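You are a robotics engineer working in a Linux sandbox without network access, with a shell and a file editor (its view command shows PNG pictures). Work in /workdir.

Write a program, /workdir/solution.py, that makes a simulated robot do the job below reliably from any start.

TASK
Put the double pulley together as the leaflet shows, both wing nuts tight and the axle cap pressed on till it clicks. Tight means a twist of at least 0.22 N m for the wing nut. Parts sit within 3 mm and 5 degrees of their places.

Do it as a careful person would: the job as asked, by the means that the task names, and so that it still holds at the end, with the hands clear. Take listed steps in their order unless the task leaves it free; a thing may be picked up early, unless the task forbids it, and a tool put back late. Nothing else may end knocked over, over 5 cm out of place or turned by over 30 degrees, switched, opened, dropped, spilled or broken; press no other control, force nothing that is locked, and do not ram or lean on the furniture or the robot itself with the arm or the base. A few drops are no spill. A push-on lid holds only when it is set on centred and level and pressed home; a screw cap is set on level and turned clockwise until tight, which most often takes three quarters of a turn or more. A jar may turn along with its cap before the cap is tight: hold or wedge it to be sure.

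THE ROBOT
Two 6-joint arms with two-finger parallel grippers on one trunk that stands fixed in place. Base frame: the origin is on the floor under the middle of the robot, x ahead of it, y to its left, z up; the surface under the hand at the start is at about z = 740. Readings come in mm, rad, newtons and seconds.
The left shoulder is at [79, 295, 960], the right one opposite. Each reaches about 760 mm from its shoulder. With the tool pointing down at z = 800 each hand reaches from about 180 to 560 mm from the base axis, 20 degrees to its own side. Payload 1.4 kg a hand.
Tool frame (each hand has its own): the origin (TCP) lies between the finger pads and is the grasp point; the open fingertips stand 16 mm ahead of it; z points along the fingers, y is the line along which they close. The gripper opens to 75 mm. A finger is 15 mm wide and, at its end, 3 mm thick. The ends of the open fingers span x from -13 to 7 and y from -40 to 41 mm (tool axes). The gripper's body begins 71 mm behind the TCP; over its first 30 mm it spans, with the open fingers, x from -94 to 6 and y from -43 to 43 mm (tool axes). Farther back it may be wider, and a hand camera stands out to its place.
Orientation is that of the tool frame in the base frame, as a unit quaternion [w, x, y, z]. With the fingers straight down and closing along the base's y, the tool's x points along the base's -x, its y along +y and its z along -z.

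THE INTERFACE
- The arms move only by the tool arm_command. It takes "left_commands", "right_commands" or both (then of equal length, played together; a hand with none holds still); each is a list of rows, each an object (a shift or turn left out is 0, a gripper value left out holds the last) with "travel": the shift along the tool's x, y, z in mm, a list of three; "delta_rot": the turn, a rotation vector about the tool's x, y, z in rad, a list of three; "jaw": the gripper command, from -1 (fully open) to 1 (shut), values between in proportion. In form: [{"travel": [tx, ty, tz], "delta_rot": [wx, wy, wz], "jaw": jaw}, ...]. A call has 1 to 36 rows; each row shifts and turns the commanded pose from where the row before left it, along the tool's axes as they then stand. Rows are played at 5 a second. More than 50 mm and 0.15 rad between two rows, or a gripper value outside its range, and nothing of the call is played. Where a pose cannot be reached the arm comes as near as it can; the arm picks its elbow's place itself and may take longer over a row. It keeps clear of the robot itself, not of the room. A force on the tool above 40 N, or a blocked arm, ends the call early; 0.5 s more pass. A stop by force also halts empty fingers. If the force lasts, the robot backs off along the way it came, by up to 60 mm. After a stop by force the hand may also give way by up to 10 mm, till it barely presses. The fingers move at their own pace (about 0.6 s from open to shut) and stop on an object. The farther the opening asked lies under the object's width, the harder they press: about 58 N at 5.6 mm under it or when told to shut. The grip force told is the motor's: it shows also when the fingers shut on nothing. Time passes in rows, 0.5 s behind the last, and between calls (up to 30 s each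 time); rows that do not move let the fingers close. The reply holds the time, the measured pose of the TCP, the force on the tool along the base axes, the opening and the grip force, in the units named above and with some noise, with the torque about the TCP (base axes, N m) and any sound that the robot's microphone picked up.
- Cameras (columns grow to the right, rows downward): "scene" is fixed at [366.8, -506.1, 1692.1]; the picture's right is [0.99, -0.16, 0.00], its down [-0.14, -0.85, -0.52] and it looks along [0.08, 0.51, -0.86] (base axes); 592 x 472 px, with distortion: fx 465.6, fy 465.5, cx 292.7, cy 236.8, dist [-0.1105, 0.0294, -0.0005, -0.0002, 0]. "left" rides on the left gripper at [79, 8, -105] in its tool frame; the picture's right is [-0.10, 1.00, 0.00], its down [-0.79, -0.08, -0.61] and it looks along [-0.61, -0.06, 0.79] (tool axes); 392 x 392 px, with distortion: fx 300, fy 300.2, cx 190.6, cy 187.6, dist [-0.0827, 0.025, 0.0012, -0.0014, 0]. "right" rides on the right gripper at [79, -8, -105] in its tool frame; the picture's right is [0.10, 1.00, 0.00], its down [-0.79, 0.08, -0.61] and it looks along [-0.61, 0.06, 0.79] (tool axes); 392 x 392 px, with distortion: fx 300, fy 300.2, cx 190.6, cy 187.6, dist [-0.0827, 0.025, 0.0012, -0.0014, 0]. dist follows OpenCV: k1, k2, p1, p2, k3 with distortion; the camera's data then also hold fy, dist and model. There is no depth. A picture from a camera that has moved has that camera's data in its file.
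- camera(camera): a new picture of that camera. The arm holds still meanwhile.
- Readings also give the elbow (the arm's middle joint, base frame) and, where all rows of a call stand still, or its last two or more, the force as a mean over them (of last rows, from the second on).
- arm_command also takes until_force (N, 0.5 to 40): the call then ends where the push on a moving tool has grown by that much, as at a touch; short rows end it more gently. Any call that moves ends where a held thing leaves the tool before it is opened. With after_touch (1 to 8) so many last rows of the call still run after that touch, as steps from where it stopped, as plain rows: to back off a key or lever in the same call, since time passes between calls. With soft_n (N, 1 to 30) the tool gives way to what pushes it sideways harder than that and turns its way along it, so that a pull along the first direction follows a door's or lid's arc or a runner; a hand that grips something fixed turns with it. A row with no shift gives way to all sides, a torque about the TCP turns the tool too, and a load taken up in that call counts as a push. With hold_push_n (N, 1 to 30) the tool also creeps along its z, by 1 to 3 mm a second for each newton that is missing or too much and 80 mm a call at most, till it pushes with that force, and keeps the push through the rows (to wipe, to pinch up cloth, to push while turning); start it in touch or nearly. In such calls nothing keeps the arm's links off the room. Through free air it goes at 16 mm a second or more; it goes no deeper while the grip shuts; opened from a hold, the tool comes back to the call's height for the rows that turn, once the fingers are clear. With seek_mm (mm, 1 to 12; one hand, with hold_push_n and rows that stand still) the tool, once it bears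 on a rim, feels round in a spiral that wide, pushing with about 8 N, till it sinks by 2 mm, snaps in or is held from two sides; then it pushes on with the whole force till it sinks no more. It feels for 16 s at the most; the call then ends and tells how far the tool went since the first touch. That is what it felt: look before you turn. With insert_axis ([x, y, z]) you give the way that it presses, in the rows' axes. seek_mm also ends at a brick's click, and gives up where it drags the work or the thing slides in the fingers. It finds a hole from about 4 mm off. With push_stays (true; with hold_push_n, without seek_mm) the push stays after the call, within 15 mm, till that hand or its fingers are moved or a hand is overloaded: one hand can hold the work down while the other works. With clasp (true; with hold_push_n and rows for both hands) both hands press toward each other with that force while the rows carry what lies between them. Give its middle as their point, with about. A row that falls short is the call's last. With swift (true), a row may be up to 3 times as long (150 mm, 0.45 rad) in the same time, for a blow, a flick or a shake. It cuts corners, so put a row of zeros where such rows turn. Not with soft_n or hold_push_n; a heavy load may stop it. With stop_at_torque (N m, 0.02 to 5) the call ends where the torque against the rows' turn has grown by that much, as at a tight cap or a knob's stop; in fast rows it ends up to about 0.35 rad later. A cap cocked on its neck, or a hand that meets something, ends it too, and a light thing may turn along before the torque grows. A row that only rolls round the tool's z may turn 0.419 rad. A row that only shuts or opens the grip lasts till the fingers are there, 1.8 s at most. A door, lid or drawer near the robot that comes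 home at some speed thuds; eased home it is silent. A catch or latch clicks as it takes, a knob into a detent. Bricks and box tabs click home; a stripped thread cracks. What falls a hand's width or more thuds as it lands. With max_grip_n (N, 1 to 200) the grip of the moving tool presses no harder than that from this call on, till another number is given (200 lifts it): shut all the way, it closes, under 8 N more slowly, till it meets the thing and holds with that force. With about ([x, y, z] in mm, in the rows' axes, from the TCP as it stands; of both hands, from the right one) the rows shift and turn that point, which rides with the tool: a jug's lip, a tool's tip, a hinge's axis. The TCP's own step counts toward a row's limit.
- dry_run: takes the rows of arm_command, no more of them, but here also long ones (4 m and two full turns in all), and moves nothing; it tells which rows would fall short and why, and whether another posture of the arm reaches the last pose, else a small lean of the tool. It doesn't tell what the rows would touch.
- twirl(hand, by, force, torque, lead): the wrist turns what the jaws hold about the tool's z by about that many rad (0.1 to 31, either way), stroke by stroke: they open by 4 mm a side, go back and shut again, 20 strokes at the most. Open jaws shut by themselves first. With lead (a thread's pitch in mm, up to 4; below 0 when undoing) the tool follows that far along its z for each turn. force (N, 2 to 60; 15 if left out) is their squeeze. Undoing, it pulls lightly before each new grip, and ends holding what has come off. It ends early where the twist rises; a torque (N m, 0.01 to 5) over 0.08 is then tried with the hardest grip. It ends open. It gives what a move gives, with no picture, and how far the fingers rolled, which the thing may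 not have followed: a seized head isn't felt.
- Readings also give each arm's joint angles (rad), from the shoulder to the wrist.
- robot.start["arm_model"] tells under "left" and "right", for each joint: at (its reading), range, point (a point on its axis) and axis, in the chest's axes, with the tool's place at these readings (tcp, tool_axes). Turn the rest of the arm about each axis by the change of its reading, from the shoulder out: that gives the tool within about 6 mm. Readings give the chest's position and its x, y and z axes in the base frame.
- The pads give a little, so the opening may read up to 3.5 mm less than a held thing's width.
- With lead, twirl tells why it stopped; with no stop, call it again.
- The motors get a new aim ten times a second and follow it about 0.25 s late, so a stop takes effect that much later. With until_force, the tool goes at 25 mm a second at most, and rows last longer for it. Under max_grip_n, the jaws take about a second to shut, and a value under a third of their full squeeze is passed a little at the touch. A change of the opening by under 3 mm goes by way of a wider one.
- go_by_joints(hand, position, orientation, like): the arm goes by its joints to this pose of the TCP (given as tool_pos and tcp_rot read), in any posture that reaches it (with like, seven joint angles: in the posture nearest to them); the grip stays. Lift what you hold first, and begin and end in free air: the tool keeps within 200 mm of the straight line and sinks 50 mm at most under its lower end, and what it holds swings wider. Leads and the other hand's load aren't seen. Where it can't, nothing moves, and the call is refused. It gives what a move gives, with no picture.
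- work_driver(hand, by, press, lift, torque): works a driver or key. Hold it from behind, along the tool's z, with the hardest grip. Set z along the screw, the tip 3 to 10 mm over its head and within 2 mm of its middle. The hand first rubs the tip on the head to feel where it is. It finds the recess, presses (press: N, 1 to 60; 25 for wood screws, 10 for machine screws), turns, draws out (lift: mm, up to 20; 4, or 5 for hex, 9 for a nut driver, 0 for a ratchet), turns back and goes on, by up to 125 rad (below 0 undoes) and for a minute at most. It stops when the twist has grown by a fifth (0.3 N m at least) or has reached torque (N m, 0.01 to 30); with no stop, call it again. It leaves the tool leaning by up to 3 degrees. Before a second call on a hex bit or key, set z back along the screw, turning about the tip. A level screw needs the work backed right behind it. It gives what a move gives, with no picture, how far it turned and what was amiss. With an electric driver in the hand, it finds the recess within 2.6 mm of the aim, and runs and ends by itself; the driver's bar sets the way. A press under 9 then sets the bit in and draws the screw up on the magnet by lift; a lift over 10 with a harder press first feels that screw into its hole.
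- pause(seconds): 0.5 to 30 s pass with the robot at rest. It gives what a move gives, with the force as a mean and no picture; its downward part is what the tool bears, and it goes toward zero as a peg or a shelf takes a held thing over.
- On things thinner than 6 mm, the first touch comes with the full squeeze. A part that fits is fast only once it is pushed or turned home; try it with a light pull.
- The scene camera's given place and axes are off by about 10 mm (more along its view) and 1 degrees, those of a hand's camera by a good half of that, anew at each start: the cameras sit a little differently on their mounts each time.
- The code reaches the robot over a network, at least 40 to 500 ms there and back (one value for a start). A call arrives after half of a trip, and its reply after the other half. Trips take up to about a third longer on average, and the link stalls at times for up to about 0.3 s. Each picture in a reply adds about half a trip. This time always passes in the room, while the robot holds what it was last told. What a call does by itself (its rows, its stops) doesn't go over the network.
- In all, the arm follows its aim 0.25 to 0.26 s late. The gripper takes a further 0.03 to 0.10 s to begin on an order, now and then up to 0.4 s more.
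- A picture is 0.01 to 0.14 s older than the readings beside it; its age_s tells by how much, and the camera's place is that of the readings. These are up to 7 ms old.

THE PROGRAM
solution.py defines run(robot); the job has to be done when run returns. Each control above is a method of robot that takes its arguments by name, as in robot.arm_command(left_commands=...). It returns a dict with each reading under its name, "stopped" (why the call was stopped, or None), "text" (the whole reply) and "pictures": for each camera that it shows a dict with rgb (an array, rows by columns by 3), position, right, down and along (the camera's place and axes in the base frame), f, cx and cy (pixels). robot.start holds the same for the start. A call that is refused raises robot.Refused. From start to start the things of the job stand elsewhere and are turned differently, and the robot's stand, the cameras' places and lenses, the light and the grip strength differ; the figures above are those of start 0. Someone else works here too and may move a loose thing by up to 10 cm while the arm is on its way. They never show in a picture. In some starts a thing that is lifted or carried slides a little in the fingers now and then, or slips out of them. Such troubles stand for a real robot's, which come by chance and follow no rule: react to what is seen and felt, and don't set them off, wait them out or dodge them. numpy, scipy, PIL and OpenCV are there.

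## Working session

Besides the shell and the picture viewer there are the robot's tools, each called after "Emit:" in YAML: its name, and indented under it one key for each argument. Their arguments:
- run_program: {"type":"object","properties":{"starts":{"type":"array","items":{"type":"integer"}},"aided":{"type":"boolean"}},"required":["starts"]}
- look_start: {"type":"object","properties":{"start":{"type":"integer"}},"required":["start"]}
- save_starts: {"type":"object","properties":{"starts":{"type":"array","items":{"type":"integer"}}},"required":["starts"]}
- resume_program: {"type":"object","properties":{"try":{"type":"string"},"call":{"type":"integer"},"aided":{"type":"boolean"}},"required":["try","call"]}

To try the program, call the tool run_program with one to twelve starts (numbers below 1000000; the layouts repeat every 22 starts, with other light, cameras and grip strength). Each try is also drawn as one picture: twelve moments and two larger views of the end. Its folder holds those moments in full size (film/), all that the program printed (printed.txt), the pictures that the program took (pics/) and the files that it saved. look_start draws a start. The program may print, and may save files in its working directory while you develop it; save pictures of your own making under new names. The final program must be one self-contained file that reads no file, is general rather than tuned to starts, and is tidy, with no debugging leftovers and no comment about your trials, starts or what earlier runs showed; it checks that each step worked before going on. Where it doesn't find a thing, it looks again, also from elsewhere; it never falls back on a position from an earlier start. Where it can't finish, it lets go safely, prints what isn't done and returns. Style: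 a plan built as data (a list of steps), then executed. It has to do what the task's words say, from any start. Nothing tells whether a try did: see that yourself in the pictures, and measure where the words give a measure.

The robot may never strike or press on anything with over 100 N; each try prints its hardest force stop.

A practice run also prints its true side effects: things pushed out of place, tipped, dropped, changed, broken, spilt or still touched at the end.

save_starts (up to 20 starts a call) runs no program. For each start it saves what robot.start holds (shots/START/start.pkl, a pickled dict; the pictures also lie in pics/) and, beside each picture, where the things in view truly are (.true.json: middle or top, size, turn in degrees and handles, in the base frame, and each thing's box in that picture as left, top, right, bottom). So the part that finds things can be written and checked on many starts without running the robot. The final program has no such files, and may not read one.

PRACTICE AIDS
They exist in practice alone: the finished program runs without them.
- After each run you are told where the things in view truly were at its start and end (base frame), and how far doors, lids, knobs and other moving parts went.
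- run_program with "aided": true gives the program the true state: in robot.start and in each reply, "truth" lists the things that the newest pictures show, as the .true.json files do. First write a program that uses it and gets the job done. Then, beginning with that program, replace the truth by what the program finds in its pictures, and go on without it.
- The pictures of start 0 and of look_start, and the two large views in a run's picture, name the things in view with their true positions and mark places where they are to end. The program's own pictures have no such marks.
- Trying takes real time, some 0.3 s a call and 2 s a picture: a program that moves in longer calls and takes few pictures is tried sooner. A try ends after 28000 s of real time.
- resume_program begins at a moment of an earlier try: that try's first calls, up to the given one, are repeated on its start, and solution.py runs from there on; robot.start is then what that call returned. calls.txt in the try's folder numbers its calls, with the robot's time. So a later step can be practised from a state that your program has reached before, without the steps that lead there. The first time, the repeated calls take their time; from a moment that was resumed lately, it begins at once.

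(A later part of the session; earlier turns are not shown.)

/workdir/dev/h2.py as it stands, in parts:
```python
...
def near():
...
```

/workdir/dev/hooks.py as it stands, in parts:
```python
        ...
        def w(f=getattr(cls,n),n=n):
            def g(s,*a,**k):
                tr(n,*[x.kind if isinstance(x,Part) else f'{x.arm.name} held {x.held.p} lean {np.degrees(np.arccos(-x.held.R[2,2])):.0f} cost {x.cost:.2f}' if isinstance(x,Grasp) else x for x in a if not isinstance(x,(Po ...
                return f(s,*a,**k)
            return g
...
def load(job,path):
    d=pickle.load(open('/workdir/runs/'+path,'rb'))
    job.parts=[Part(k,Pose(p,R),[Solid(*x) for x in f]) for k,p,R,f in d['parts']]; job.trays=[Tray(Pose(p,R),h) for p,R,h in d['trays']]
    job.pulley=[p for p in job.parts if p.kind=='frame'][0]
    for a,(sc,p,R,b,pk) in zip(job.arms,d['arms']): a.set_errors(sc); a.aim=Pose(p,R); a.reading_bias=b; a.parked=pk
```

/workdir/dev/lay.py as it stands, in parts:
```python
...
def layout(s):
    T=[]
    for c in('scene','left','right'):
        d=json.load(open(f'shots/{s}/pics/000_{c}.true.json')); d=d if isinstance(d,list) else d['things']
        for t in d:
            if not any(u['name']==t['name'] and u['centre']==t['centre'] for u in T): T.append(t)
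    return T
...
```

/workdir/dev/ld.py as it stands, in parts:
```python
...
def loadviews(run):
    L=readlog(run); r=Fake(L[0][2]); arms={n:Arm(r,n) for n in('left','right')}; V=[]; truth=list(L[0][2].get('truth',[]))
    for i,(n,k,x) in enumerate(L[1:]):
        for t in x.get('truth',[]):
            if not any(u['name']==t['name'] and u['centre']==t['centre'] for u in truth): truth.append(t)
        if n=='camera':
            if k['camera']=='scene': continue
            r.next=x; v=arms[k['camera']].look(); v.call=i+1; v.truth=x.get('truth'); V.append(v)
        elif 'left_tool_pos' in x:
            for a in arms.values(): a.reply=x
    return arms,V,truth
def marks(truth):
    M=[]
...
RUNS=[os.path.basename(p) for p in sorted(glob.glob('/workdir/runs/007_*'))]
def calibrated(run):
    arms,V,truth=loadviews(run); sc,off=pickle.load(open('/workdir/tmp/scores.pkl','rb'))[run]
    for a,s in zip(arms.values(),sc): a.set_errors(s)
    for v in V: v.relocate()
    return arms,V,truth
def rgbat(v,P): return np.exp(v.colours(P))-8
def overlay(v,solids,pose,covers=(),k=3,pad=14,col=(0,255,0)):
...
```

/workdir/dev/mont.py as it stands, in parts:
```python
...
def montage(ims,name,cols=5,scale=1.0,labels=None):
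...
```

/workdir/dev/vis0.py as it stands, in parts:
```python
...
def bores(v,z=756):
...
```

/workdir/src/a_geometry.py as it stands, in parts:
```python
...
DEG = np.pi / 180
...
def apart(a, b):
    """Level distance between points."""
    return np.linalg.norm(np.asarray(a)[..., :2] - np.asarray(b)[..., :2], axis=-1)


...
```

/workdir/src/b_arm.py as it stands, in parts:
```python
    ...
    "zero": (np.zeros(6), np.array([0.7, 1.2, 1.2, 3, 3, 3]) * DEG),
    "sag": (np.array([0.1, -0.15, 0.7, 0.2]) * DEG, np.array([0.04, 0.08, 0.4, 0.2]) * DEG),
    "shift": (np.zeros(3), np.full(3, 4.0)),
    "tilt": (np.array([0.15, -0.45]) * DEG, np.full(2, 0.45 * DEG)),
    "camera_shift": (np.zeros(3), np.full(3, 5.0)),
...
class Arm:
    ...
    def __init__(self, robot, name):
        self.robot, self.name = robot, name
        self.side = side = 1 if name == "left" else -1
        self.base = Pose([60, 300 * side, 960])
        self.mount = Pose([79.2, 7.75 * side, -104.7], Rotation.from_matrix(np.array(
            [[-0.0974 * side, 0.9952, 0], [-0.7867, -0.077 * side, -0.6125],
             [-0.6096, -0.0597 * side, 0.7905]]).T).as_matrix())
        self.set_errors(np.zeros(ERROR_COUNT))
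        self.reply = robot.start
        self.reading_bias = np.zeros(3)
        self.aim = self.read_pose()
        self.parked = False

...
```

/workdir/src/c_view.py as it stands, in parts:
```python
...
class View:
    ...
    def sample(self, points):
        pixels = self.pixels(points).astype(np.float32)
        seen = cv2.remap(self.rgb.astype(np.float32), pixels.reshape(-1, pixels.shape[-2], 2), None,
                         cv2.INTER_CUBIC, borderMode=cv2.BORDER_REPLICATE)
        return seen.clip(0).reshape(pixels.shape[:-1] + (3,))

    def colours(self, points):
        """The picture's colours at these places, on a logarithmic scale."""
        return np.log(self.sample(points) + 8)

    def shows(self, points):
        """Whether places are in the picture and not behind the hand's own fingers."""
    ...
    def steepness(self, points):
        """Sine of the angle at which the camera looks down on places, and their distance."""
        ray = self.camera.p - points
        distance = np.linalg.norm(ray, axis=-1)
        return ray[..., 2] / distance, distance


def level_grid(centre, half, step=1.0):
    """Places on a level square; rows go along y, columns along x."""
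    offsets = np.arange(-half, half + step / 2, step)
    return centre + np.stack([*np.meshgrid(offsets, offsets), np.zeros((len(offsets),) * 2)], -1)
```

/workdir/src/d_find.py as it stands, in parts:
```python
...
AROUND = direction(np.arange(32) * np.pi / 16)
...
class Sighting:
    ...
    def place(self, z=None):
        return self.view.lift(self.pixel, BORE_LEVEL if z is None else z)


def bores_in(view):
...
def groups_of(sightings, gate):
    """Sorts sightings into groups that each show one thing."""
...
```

View /workdir/start0/pics/000_scene.png

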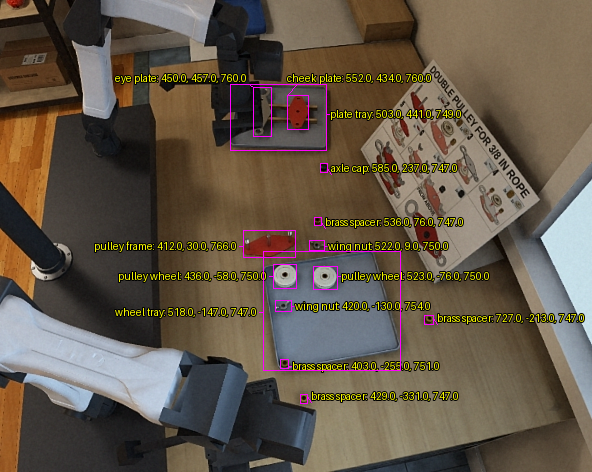

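```bash
cd /workdir; cat dev/lay.py dev/mont.py; cat > dev/s1.py <<'E'
exec(open('/workdir/dev/ld.py').read())
def wood_tint(views):
    colours = np.log(np.concatenate([view.rgb[:230:4, ::4].reshape(-1, 3) for view in views]) + 8.0)
    warmth = colours[:, 0] - colours[:, 2]
    low, high = np.percentile(warmth, [50, 80])
    return np.median(colours[(warmth > low) & (warmth < high)], 0)
def mosaic(views,z):
    xs,ys=np.arange(150,820,2.),np.arange(-680,680,2.)
    grid=np.stack([*np.meshgrid(ys,xs)[::-1],np.full((len(xs),len(ys)),z)],-1)
    tot=np.zeros(grid.shape); W=np.zeros(grid.shape[:2])+1e-12
    for v in views:
        st,ds=v.steepness(grid); w=(st**3*200/ds)**2*v.shows(grid)
        tot+=w[...,None]*(v.colours(grid)-v.arm.tint); W+=w
    return grid,tot/W[...,None],W
import time
ims=[]
for run in RUNS[int(sys.argv[1]):int(sys.argv[2])]:
    arms,V,truth=calibrated(run)
    for a in arms.values(): a.tint=wood_tint([v for v in V if v.arm is a])
    t=time.time(); g,c,W=mosaic(V,748); print(run,time.time()-t,[a.tint for a in arms.values()])
    ims.append((np.exp(c)*110).clip(0,255).astype(np.uint8)[::-1,::-1])
montage(ims,'tmp/a.png',2,1,RUNS[int(sys.argv[1]):int(sys.argv[2])])
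E
python dev/s1.py 0 6
```

```text
import json,glob,numpy as np,cv2
def layout(s):
    T=[]
    for c in('scene','left','right'):
        d=json.load(open(f'shots/{s}/pics/000_{c}.true.json')); d=d if isinstance(d,list) else d['things']
        for t in d:
            if not any(u['name']==t['name'] and u['centre']==t['centre'] for u in T): T.append(t)
    return T
if __name__=='__main__':
    ims=[]
    col={'pulley frame':(255,0,0),'cheek plate':(255,100,100),'eye plate':(90,90,90),'brass spacer':(200,150,0),'pulley wheel':(0,160,0),'wing nut':(0,0,255),'axle cap':(0,0,0)}
    for s in list(range(22))+[22,23]:
        im=np.full((300,450,3),255,np.uint8); f=lambda p:(int((600-p[1])*0.375),int((900-p[0])*0.375))
        for sg in(1,-1):
            for r in(490,600): cv2.circle(im,f((60,300*sg)),int(r*0.375),(200,200,255),1)
        cv2.circle(im,f((330,0)),3,(255,0,255),-1)
        for t in layout(s):
            a=np.radians(t['yaw']); u=np.array([np.cos(a),np.sin(a)])*t['size'][0]/2; v=np.array([-np.sin(a),np.cos(a)])*t['size'][1]/2; c=np.array(t['centre'][:2])
            cv2.polylines(im,[np.array([f(c+u+v),f(c+u-v),f(c-u-v),f(c-u+v)])],True,col.get(t['name'],(150,150,150)),2 if t['name'] in col else 1)
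        cv2.putText(im,str(s),(5,20),0,0.6,(0,0,0),1); cv2.rectangle(im,(0,0),(449,299),(0,0,0)); ims.append(im)
    import sys; sys.path.insert(0,'dev'); from mont import montage
    montage(ims,'tmp/a.png',cols=4)
import numpy as np, cv2
from PIL import Image
def montage(ims,name,cols=5,scale=1.0,labels=None):
    out=[]
    for i,im in enumerate(ims):
        im=np.ascontiguousarray(im)
        if im.ndim==2: im=np.dstack([im]*3)
        im=np.clip(im,0,255).astype(np.uint8)
        if scale!=1: im=cv2.resize(im,None,fx=scale,fy=scale,interpolation=cv2.INTER_CUBIC if scale>1 else cv2.INTER_AREA)
        else: im=im.copy()
        if labels is not None: cv2.putText(im,str(labels[i]),(3,14),0,0.45,(0,255,255),1)
        out.append(im)
    h=max(o.shape[0] for o in out); w=max(o.shape[1] for o in out)
    rows=-(-len(out)//cols); M=np.zeros((rows*h,cols*w,3),np.uint8)
    for i,o in enumerate(out): M[i//cols*h:i//cols*h+o.shape[0],i%cols*w:i%cols*w+o.shape[1]]=o
    Image.fromarray(M).save(name)
007_start0 3.0061988830566406 [array([5.11, 4.76, 4.33]), array([4.88, 4.69, 4.39])]
007_start10 2.445172071456909 [array([4.92, 4.74, 4.41]), array([4.82, 4.65, 4.38])]
007_start11 2.5687882900238037 [array([5.17, 4.91, 4.53]), array([4.84, 4.65, 4.33])]
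007_start12 2.6386046409606934 [array([5.22, 5.12, 4.85]), array([5.32, 5.16, 4.88])]
007_start13 2.7403018474578857 [array([4.87, 4.67, 4.3 ]), array([4.97, 4.83, 4.52])]
007_start2 2.5125300884246826 [array([4.89, 4.66, 4.29]), array([4.93, 4.72, 4.38])]
```

View /workdir/tmp/a.png

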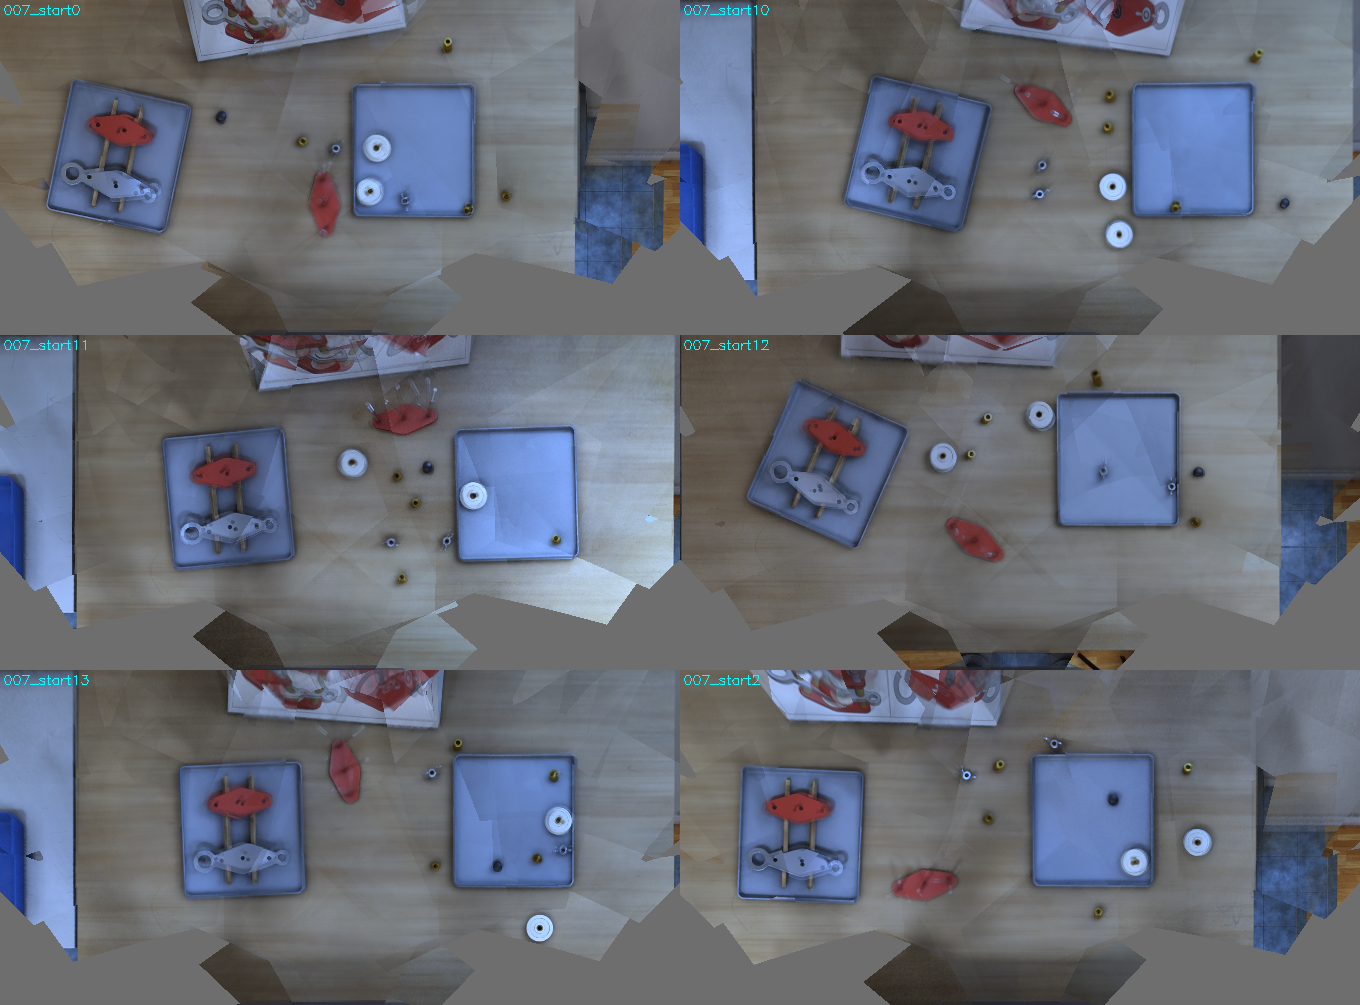

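```bash
cd /workdir; cat > dev/s2.py <<'E'
exec(open('/workdir/dev/s1.py').read().split('import time')[0])
def blend(views,points):
    total,weights=0,1e-12
    for v in views:
        st,ds=v.steepness(points); w=((st**3*200/ds)**2*v.shows(points))[...,None]
        total=total+w*(v.colours(points)-v.arm.tint); weights=weights+w
    return total/weights
out=[]
for run in RUNS:
    arms,V,truth=calibrated(run); M=marks(truth); P=np.array([m[1] for m in M])
    for a in arms.values(): a.tint=wood_tint([v for v in V if v.arm is a])
    S=[x for v in V for x in bores_in(v)]; G=groups_of(S,6)
    for g in G:
        zs=np.arange(744,766,1.); sp=[np.std([s.place(z) for s in g],0).sum()+0.02*abs(z-756) for z in zs]; z=zs[np.argmin(sp)]
        X=np.median([s.place(z) for s in g],0); d=apart(P,X); k=d.argmin()
        rings=blend(V,X+AROUND*np.array([1.5,5.2,6.3,10,12,14,20,32])[:,None,None])
        out.append(dict(run=run,X=X,n=len(g),kind=M[k][0] if d[k]<6 else 'none',dz=z-P[k][2],d=d[k],rings=rings,crop=blend(V,level_grid(X,36,0.75))))
    g,c,W=mosaic(V,747); pickle.dump(c.astype(np.float32),open(f'tmp/mos_{run}.pkl','wb'))
pickle.dump(out,open('tmp/groups.pkl','wb'))
E
python dev/s2.py; cat > dev/s3.py <<'E'
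exec(open('/workdir/dev/ld.py').read())
O=pickle.load(open('tmp/groups.pkl','rb'))
def feats(r):
    L=r.mean(-1); blue=r[...,2]-r[...,0]; red=r[...,0]-r[...,1]; yel=r[...,1]-r[...,2]; m=lambda a:np.median(a)
    return np.array([m(blue[2]),m(red[2]),m(yel[2]),np.percentile(yel[1:4],80),m(red[3]),m(blue[3]),m(blue[4]),np.percentile(blue[4],20),m(L[3])-m(L[2]),m(L[6])-m(L[7]),m(L[4])-m(L[7]),np.ptp(np.percentile(L[3],[10,90])),np.ptp(np.percentile(L[4],[10,90])),m(L[2])-m(L[0]),m(L[3])])
names='b6 r6 y6 y80 r10 b10 b12 b12lo L10-6 L20-32 L12-32 sp10 sp12 L6-0 L10'.split()
print(' '*12,*[f'{n:>6}' for n in names])
for k in 'spacer wheel nut cheek eye none cap ring'.split():
    o=[x for x in O if x['kind']==k]
    if not o: continue
    F=np.array([feats(x['rings']) for x in o]); print(k,len(o),'n',np.percentile([x['n'] for x in o],[0,10,50]),'dz',np.percentile([x['dz'] for x in o],[0,5,50,95,100]))
    for q in(0,5,50,95,100): print(f'{q:>12}',*[f'{v:6.2f}' for v in np.percentile(F,q,axis=0)])
o=[x for x in O if x['kind'] in('none','nut') or x['n']<3]
montage([(np.exp(x['crop'])*110) for x in o],'tmp/a.png',12,1,[f"{x['kind']} {x['n']}" for x in o])
E
python dev/s3.py
```

```text
                 b6     r6     y6    y80    r10    b10    b12  b12lo  L10-6 L20-32 L12-32   sp10   sp12   L6-0    L10
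spacer 46 n [1.  2.5 4. ] dz [-1.   -1.    0.    1.75  2.  ]
           0  -0.95  -0.12  -0.04   0.03  -0.22  -0.52  -0.40  -0.71  -0.76  -0.18  -0.61   0.35   0.26   1.09  -0.67
           5  -0.86  -0.09   0.01   0.14  -0.20  -0.43  -0.21  -0.60  -0.62  -0.12  -0.43   0.39   0.32   1.25  -0.58
          50  -0.52   0.02   0.49   0.59   0.01  -0.09  -0.01  -0.28  -0.15  -0.07  -0.27   0.65   0.64   1.83  -0.34
          95   0.06   0.13   0.72   0.79   0.08   0.44   0.55   0.38   0.30  -0.01  -0.06   1.02   1.02   2.14   0.04
         100   0.11   0.19   0.79   0.87   0.13   0.49   0.68   0.49   0.45   0.03   0.08   1.15   1.13   2.19   0.11
wheel 23 n [1.  2.2 5. ] dz [-1.  -0.9  0.   0.9  3. ]
           0   0.14  -0.15  -0.20  -0.06  -0.21   0.35   0.35   0.32   0.12   0.39   0.41   0.04   0.03   2.04   0.36
           5   0.17  -0.14  -0.19  -0.03  -0.20   0.37   0.37   0.34   0.15   0.44   0.51   0.05   0.03   2.06   0.40
          50   0.24  -0.11  -0.14   0.10  -0.18   0.43   0.44   0.41   0.22   0.62   0.64   0.14   0.10   2.22   0.52
          95   0.33  -0.07  -0.08   0.21  -0.14   0.49   0.50   0.46   0.26   0.75   0.77   0.26   0.21   2.59   0.64
         100   0.34  -0.06  -0.07   0.29  -0.13   0.50   0.50   0.47   0.31   0.85   0.86   0.41   0.27   2.94   0.69
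nut 31 n [1. 2. 3.] dz [-1.  0.  0.  1.  5.]
           0   0.27  -0.33  -0.49  -0.35  -0.27   0.01  -0.04  -0.09  -0.99  -0.34  -0.48   0.22   0.21   0.72  -0.61
           5   0.37  -0.25  -0.41  -0.33  -0.24   0.03  -0.00  -0.04  -0.92  -0.20  -0.44   0.24   0.24   1.30  -0.50
          50   0.50  -0.18  -0.31  -0.09  -0.04   0.11   0.06   0.03  -0.61  -0.10  -0.30   0.36   0.33   1.81  -0.33
          95   0.65  -0.10  -0.26  -0.06  -0.00   0.62   0.63   0.61  -0.26  -0.03  -0.21   0.49   0.54   2.35  -0.11
         100   0.82  -0.07  -0.19  -0.05   0.02   0.69   0.68   0.66  -0.18  -0.03  -0.16   1.15   0.94   2.40   0.02
cheek 48 n [1.  1.7 3. ] dz [-6.   -6.    0.    1.65  3.  ]
           0  -1.07   0.72  -0.14  -0.11   0.75  -1.12  -1.11  -1.13  -0.05  -0.33  -0.47   0.02   0.02   0.14  -0.68
           5  -0.97   0.76  -0.13  -0.11   0.78  -1.01  -0.98  -1.03  -0.03  -0.32  -0.42   0.02   0.02   0.23  -0.57
          50  -0.82   0.87  -0.04  -0.02   0.89  -0.87  -0.85  -0.87  -0.01  -0.20  -0.25   0.06   0.07   0.87  -0.44
          95  -0.62   0.93   0.04   0.07   0.95  -0.68  -0.65  -0.74   0.01   0.08   0.08   0.31   0.25   1.78  -0.35
         100  -0.58   0.98   0.08   0.11   1.00  -0.62  -0.63  -0.69   0.04   0.15   0.14   0.65   0.29   1.92  -0.34
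eye 52 n [1. 1. 2.] dz [-6. -6. -1.  0.  0.]
           0   0.30  -0.23  -0.40  -0.39  -0.23   0.30   0.30   0.29  -0.17  -0.24  -0.03   0.03   0.03  -0.13  -0.03
           5   0.34  -0.22  -0.37  -0.36  -0.22   0.32   0.32   0.31  -0.05  -0.17   0.04   0.04   0.04   0.06   0.02
          50   0.49  -0.18  -0.32  -0.31  -0.18   0.49   0.50   0.48  -0.00   0.08   0.25   0.11   0.12   1.26   0.23
          95   0.59  -0.10  -0.23  -0.22  -0.10   0.58   0.58   0.57   0.02   0.24   0.48   0.80   0.99   2.54   0.49
         100   0.63  -0.09  -0.21  -0.21  -0.09   0.62   0.62   0.61   0.04   0.30   0.53   1.26   1.50   2.57   0.70
none 49 n [1. 1. 1.] dz [-6. -6. -6.  5.  5.]
           0  -1.08  -0.22  -0.38  -0.38  -0.21  -1.10  -1.11  -1.13  -0.08  -0.36  -0.49   0.07   0.02  -0.54  -0.68
           5  -0.90  -0.20  -0.34  -0.33  -0.20  -0.85  -0.85  -0.97  -0.05  -0.31  -0.38   0.16   0.09  -0.17  -0.54
          50   0.24  -0.08  -0.15  -0.11  -0.03   0.10   0.04  -0.02   0.00  -0.04  -0.01   0.54   0.35   0.02  -0.16
          95   0.54   0.90   0.00   0.05   0.88   0.54   0.54   0.50   0.10   0.22   0.26   1.17   0.85   0.20   0.26
         100   0.59   1.00   0.09   0.36   1.00   0.59   0.59   0.58   0.26   0.30   0.35   1.39   1.33   0.93   0.33
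```

View /workdir/tmp/a.png

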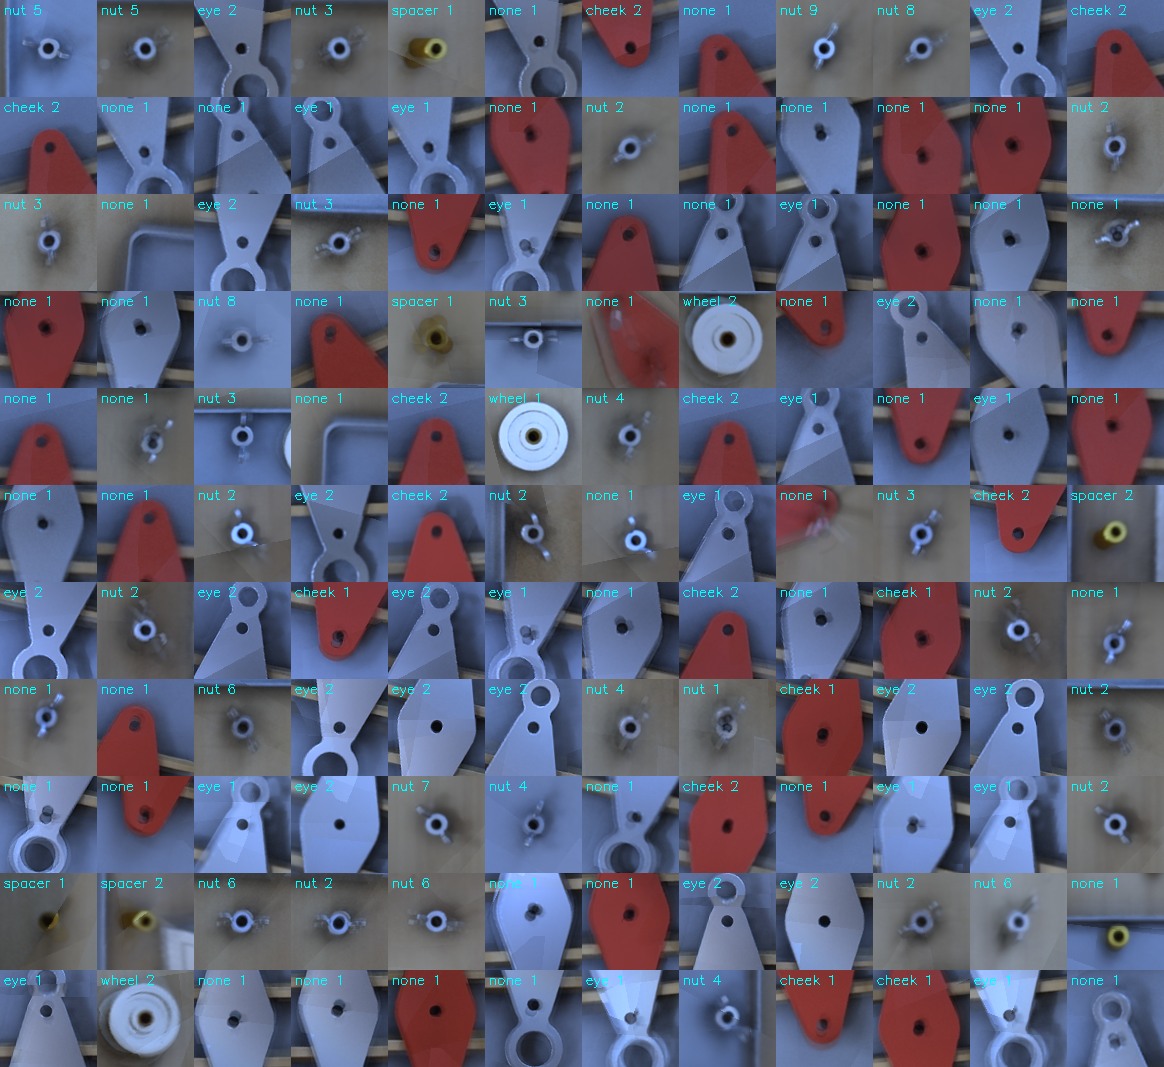

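```bash
cd /workdir; python - <<'E'
import re
p='src/c_view.py'; s=open(p).read()
s=s.replace('''        """The picture's colours at these places, on a logarithmic scale."""
        return np.log(self.sample(points) + 8)
''','''        """The picture's colours at these places, on a logarithmic scale that has the table's wood at zero."""
        return np.log(self.sample(points) + 8) - self.arm.wood
''')
s+='''

def wood_colour(views):
    """The table's colour in one camera's pictures."""
    colours = np.log(np.concatenate([view.rgb[:230:4, ::4].reshape(-1, 3) for view in views]) + 8.0)
    warmth = colours[:, 0] - colours[:, 2]
    low, high = np.percentile(warmth, [50, 80])
    return np.median(colours[(warmth >= low) & (warmth <= high)], 0)


def tones(colours):
    """Brightness, greyness, redness and yellowness of colours; all are zero for the wood."""
    red, green, blue = np.moveaxis(colours, -1, 0)
    return colours.mean(-1), blue - red, red - green, green - blue


def blend(views, points):
    """The colours at places, taken mostly from the views that see them steeply and from near."""
    total, weights = np.zeros(points.shape), np.full(points.shape[:-1], 1e-12)
    for view in views:
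        steep, distance = view.steepness(points)
        weight = (200 * steep ** 3 / distance) ** 2 * view.shows(points)
        if weight.any():
            total += weight[..., None] * view.colours(points)
            weights += weight
    return total / weights[..., None]
'''
open(p,'w').write(s)
p='src/b_arm.py'; s=open(p).read()
s=s.replace("        self.reading_bias = np.zeros(3)\n","        self.reading_bias, self.wood = np.zeros(3), np.zeros(3)\n")
s=s.replace('''"sag": (np.array([0.1, -0.15, 0.7, 0.2]) * DEG, np.array([0.04, 0.08, 0.4, 0.2]) * DEG)''','''"sag": (np.array([0.08, -0.12, 0.95, 0.2]) * DEG, np.array([0.02, 0.04, 0.15, 0.1]) * DEG)''')
s=s.replace('''"tilt": (np.array([0.15, -0.45]) * DEG, np.full(2, 0.45 * DEG))''','''"tilt": (np.array([0.25, -0.55]) * DEG, np.full(2, 0.3 * DEG))''')
open(p,'w').write(s)
# convert stored scores to the new priors
import pickle,numpy as np
d=pickle.load(open('tmp/scores.pkl','rb'))
for k,(S,e) in d.items():
    for x in S:
        x[6:10]=(np.array([0.1,-0.15,0.7,0.2])+x[6:10]*np.array([0.04,0.08,0.4,0.2])-np.array([0.08,-0.12,0.95,0.2]))/np.array([0.02,0.04,0.15,0.1])
        x[13:15]=(np.array([0.15,-0.45])+x[13:15]*0.45-np.array([0.25,-0.55]))/0.3
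pickle.dump(d,open('tmp/scores.pkl','wb'))
p='dev/ld.py'; s=open(p).read()
s=s.replace("    return arms,V,truth\ndef marks","    for a in arms.values():\n        W=[v for v in V if v.arm is a]\n        if W: a.wood=wood_colour(W)\n    return arms,V,truth\ndef marks")
s=s.replace("np.exp(v.colours(P))-8","v.sample(P)")
open(p,'w').write(s)
E
cat > dev/s4.py <<'E'
exec(open('/workdir/dev/ld.py').read())
O,_=pickle.load(open('tmp/bores.pkl','rb'))
if not os.path.exists('tmp/woods.pkl'):
    pickle.dump({r:{n:a.wood for n,a in loadviews(r)[0].items()} for r in RUNS},open('tmp/woods.pkl','wb'))
Wd=pickle.load(open('tmp/woods.pkl','rb'))
def kind(r):
    light,grey,red,yellow=tones(r[[1,2,3,4,7]])
    level=np.median(light,1); spread=np.ptp(np.percentile(light[2],[15,85]))
    if np.median(red[1:3])>0.3: return 'cheek'
    if np.percentile(grey[2],15)>0.15 and spread<0.35:
        if level[2]-level[1]>0.1 and level[2]-level[4]>0.3: return 'wheel'
        if abs(level[2]-level[1])<0.1: return 'eye'
    if np.percentile(yellow[:4],85)>0.2: return 'spacer'
    return 'nut' if np.median(grey[1])>0.15 else 'none'
from collections import Counter
C=Counter((o['kind'],kind(o['rings']-Wd[o['run']][o['h']])) for o in O); print(sorted(C.items()))
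bad=[o for o in O if o['kind']!=kind(o['rings']-Wd[o['run']][o['h']])]
montage([o['crop'] for o in bad],'tmp/a.png',10,1.7,[o['kind']+'>'+kind(o['rings']-Wd[o['run']][o['h']]) for o in bad])
E
python dev/s4.py; python - <<'E'
import sys; sys.path.insert(0,'/workdir/dev')
import os; os.chdir('/workdir')
from lay import layout
for s in range(22):
    print(s,[(t['name'][:5],[round(x) for x in t['centre'][:2]],t['size'],round(t['yaw'])) for t in layout(s) if 'tray' in t['name']],[(t['name'][:5],t['foot_top_z'][0],round(t['yaw'])) for t in layout(s) if 'frame' in t['name'] or t['name'].endswith('plate')])
E
```

```text
[(('cheek', 'cheek'), 183), (('cheek', 'eye'), 1), (('cheek', 'nut'), 2), (('eye', 'eye'), 131), (('eye', 'none'), 3), (('eye', 'nut'), 6), (('none', 'cheek'), 3), (('none', 'eye'), 2), (('none', 'none'), 1), (('none', 'nut'), 4), (('none', 'spacer'), 7), (('none', 'wheel'), 1), (('nut', 'eye'), 1), (('nut', 'none'), 1), (('nut', 'nut'), 121), (('spacer', 'none'), 9), (('spacer', 'nut'), 18), (('spacer', 'spacer'), 199), (('wheel', 'eye'), 16), (('wheel', 'wheel'), 100)]
0 [('plate', [503, 441], [240.0, 260.0, 18.0], -102), ('wheel', [518, -147], [240.0, 260.0, 14.0], -90)] [('pulle', 740.0, -177), ('cheek', 758.0, -102), ('eye p', 758.0, -102)]
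1 [('plate', [520, 320], [240.0, 260.0, 18.0], -69), ('wheel', [518, -247], [240.0, 260.0, 14.0], -90)] [('pulle', 740.0, -16), ('cheek', 758.0, -69), ('eye p', 758.0, -69)]
2 [('plate', [489, 436], [240.0, 260.0, 18.0], -92)] [('pulle', 740.0, -81), ('cheek', 758.0, -92), ('eye p', 758.0, -92)]
3 [('plate', [490, 210], [240.0, 260.0, 18.0], -79), ('wheel', [516, -342], [240.0, 260.0, 14.0], -89)] [('pulle', 740.0, -1), ('cheek', 758.0, -79), ('eye p', 758.0, -79)]
4 [('wheel', [518, -247], [240.0, 260.0, 14.0], -90), ('plate', [525, 326], [240.0, 260.0, 18.0], -77)] [('pulle', 740.0, 36), ('cheek', 758.0, -77), ('eye p', 758.0, -77)]
5 [('plate', [487, 389], [240.0, 260.0, 18.0], -78), ('wheel', [518, -147], [240.0, 260.0, 14.0], -90)] [('pulle', 740.0, -5), ('cheek', 758.0, -78), ('eye p', 758.0, -78)]
6 [('wheel', [498, -215], [240.0, 260.0, 14.0], -87), ('plate', [508, 381], [240.0, 260.0, 18.0], -92)] [('pulle', 740.0, -19), ('cheek', 758.0, -92), ('eye p', 758.0, -92)]
7 [('plate', [541, 376], [240.0, 260.0, 18.0], -91)] [('pulle', 740.0, 143), ('cheek', 758.0, -91), ('eye p', 758.0, -91)]
8 [('wheel', [537, -285], [240.0, 260.0, 14.0], -82), ('plate', [501, 318], [240.0, 260.0, 18.0], -76)] [('pulle', 740.0, 76), ('cheek', 758.0, -76), ('eye p', 758.0, -76)]
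9 [('wheel', [518, -297], [240.0, 260.0, 14.0], -90), ('plate', [492, 290], [240.0, 260.0, 18.0], -96)] [('pulle', 740.0, -172), ('cheek', 758.0, -96), ('eye p', 758.0, -96)]
10 [('wheel', [518, -347], [240.0, 260.0, 14.0], -90), ('plate', [512, 203], [240.0, 260.0, 18.0], -104)] [('pulle', 740.0, 54), ('cheek', 758.0, -104), ('eye p', 758.0, -104)]
11 [('plate', [490, 221], [240.0, 260.0, 18.0], -84), ('wheel', [503, -354], [240.0, 260.0, 14.0], -88)] [('pulle', 740.0, 97), ('cheek', 758.0, -84), ('eye p', 758.0, -84)]
12 [('plate', [560, 380], [240.0, 260.0, 18.0], -114)] [('pulle', 740.0, 55), ('cheek', 758.0, -114), ('eye p', 758.0, -114)]
13 [('wheel', [518, -347], [240.0, 260.0, 14.0], -90), ('plate', [499, 196], [240.0, 260.0, 18.0], -88)] [('pulle', 740.0, 12), ('cheek', 758.0, -88), ('eye p', 758.0, -88)]
14 [('plate', [484, 247], [240.0, 260.0, 18.0], -94), ('wheel', [520, -392], [240.0, 260.0, 14.0], -105)] [('pulle', 740.0, -176), ('cheek', 758.0, -94), ('eye p', 758.0, -94)]
15 [('wheel', [518, -297], [240.0, 260.0, 14.0], -90), ('plate', [487, 254], [240.0, 260.0, 18.0], -101)] [('pulle', 740.0, -55), ('eye p', 758.0, -101)]
16 [('plate', [512, 318], [240.0, 260.0, 18.0], -73), ('wheel', [518, -247], [240.0, 260.0, 14.0], -90)] [('pulle', 740.0, -130), ('cheek', 758.0, -73), ('eye p', 758.0, -73)]
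17 [('plate', [505, 319], [240.0, 260.0, 18.0], -88), ('wheel', [518, -247], [240.0, 260.0, 14.0], -90)] [('pulle', 740.0, 6), ('cheek', 758.0, -88), ('eye p', 758.0, -88)]
18 [('plate', [510, 382], [240.0, 260.0, 18.0], -84), ('wheel', [518, -197], [240.0, 260.0, 14.0], -90)] [('pulle', 740.0, 54), ('cheek', 758.0, -84), ('eye p', 758.0, -84)]
19 [('plate', [517, 216], [240.0, 260.0, 18.0], -101), ('wheel', [518, -297], [240.0, 260.0, 14.0], -90)] [('pulle', 740.0, -143), ('cheek', 758.0, -101), ('eye p', 758.0, -101)]
20 [('plate', [482, 183], [240.0, 260.0, 18.0], -99), ('wheel', [522, -360], [240.0, 260.0, 14.0], -89)] [('pulle', 740.0, -171), ('cheek', 758.0, -99), ('eye p', 758.0, -99)]
21 [('plate', [509, 278], [240.0, 260.0, 18.0], -90), ('wheel', [518, -297], [240.0, 260.0, 14.0], -90), ('blue ', [413, 783], [210.0, 210.0, 30.0], -90)] [('pulle', 740.0, 177), ('cheek', 758.0, -90), ('eye p', 758.0, -90)]
```

View /workdir/tmp/a.png

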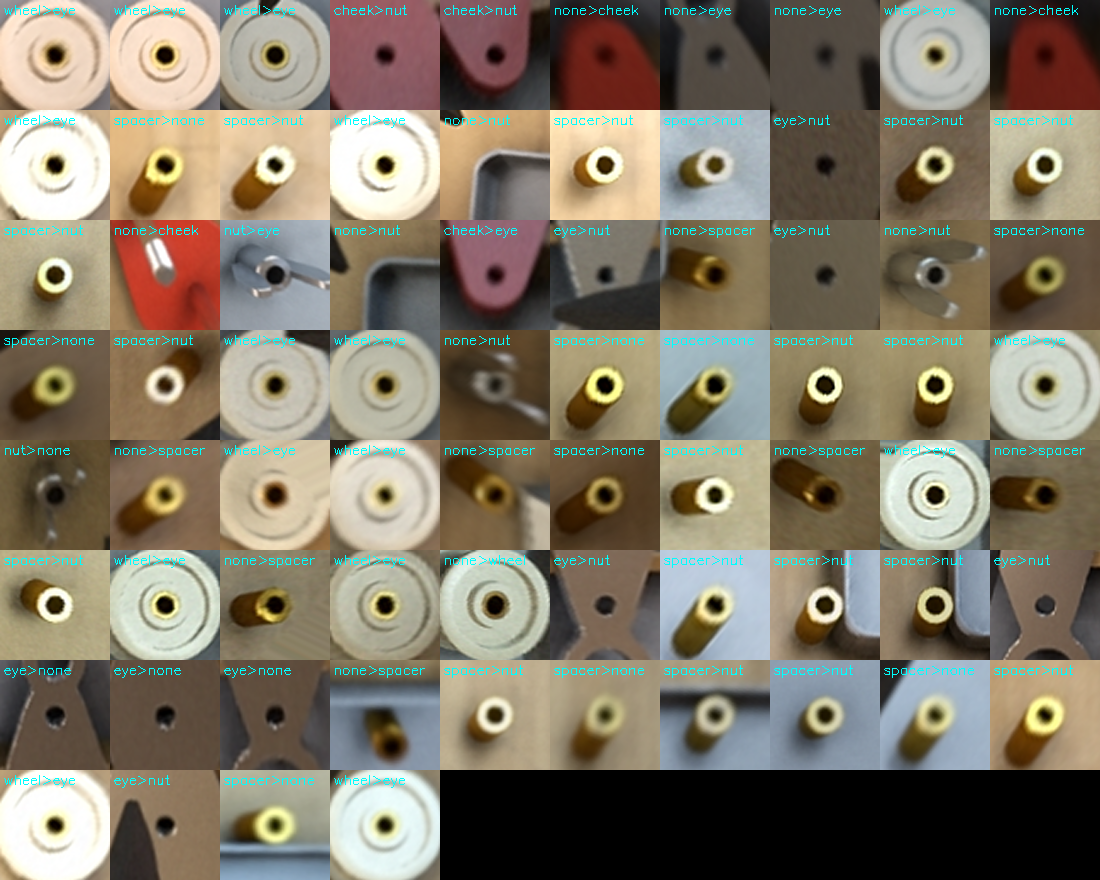

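```bash
cd /workdir; cat > dev/s4.py <<'E'
exec(open('/workdir/dev/ld.py').read())
O,_=pickle.load(open('tmp/bores.pkl','rb'))
Wd=pickle.load(open('tmp/woods.pkl','rb'))
def kind(r):
    light,grey,red,yellow=tones(r[[2,3,4,6,7]])
    level=np.median(light,1)
    if np.median(red[:2])>0.2: return 'cheek'
    if np.ptp(np.percentile(light[1],[15,85]))<0.35:
        if np.percentile(light[3],25)-np.percentile(light[4],75)>0.12 and level[1]>level[0]-0.05: return 'wheel'
        if abs(level[1]-level[0])<0.1 and np.median(yellow[0])<0.1: return 'eye'
    if np.percentile(yellow[:3],94)>0.17: return 'spacer'
    return 'nut' if np.median(grey[0])>0.1 else 'none'
from collections import Counter
C=Counter((o['kind'],kind(o['rings']-Wd[o['run']][o['h']])) for o in O); print(sorted(C.items()))
E
python dev/s4.py
```

```text
[(('cheek', 'cheek'), 185), (('cheek', 'eye'), 1), (('eye', 'eye'), 138), (('eye', 'nut'), 2), (('none', 'cheek'), 3), (('none', 'eye'), 3), (('none', 'nut'), 4), (('none', 'spacer'), 7), (('none', 'wheel'), 1), (('nut', 'eye'), 3), (('nut', 'nut'), 120), (('spacer', 'cheek'), 12), (('spacer', 'nut'), 1), (('spacer', 'spacer'), 213), (('wheel', 'eye'), 2), (('wheel', 'nut'), 4), (('wheel', 'wheel'), 110)]
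```

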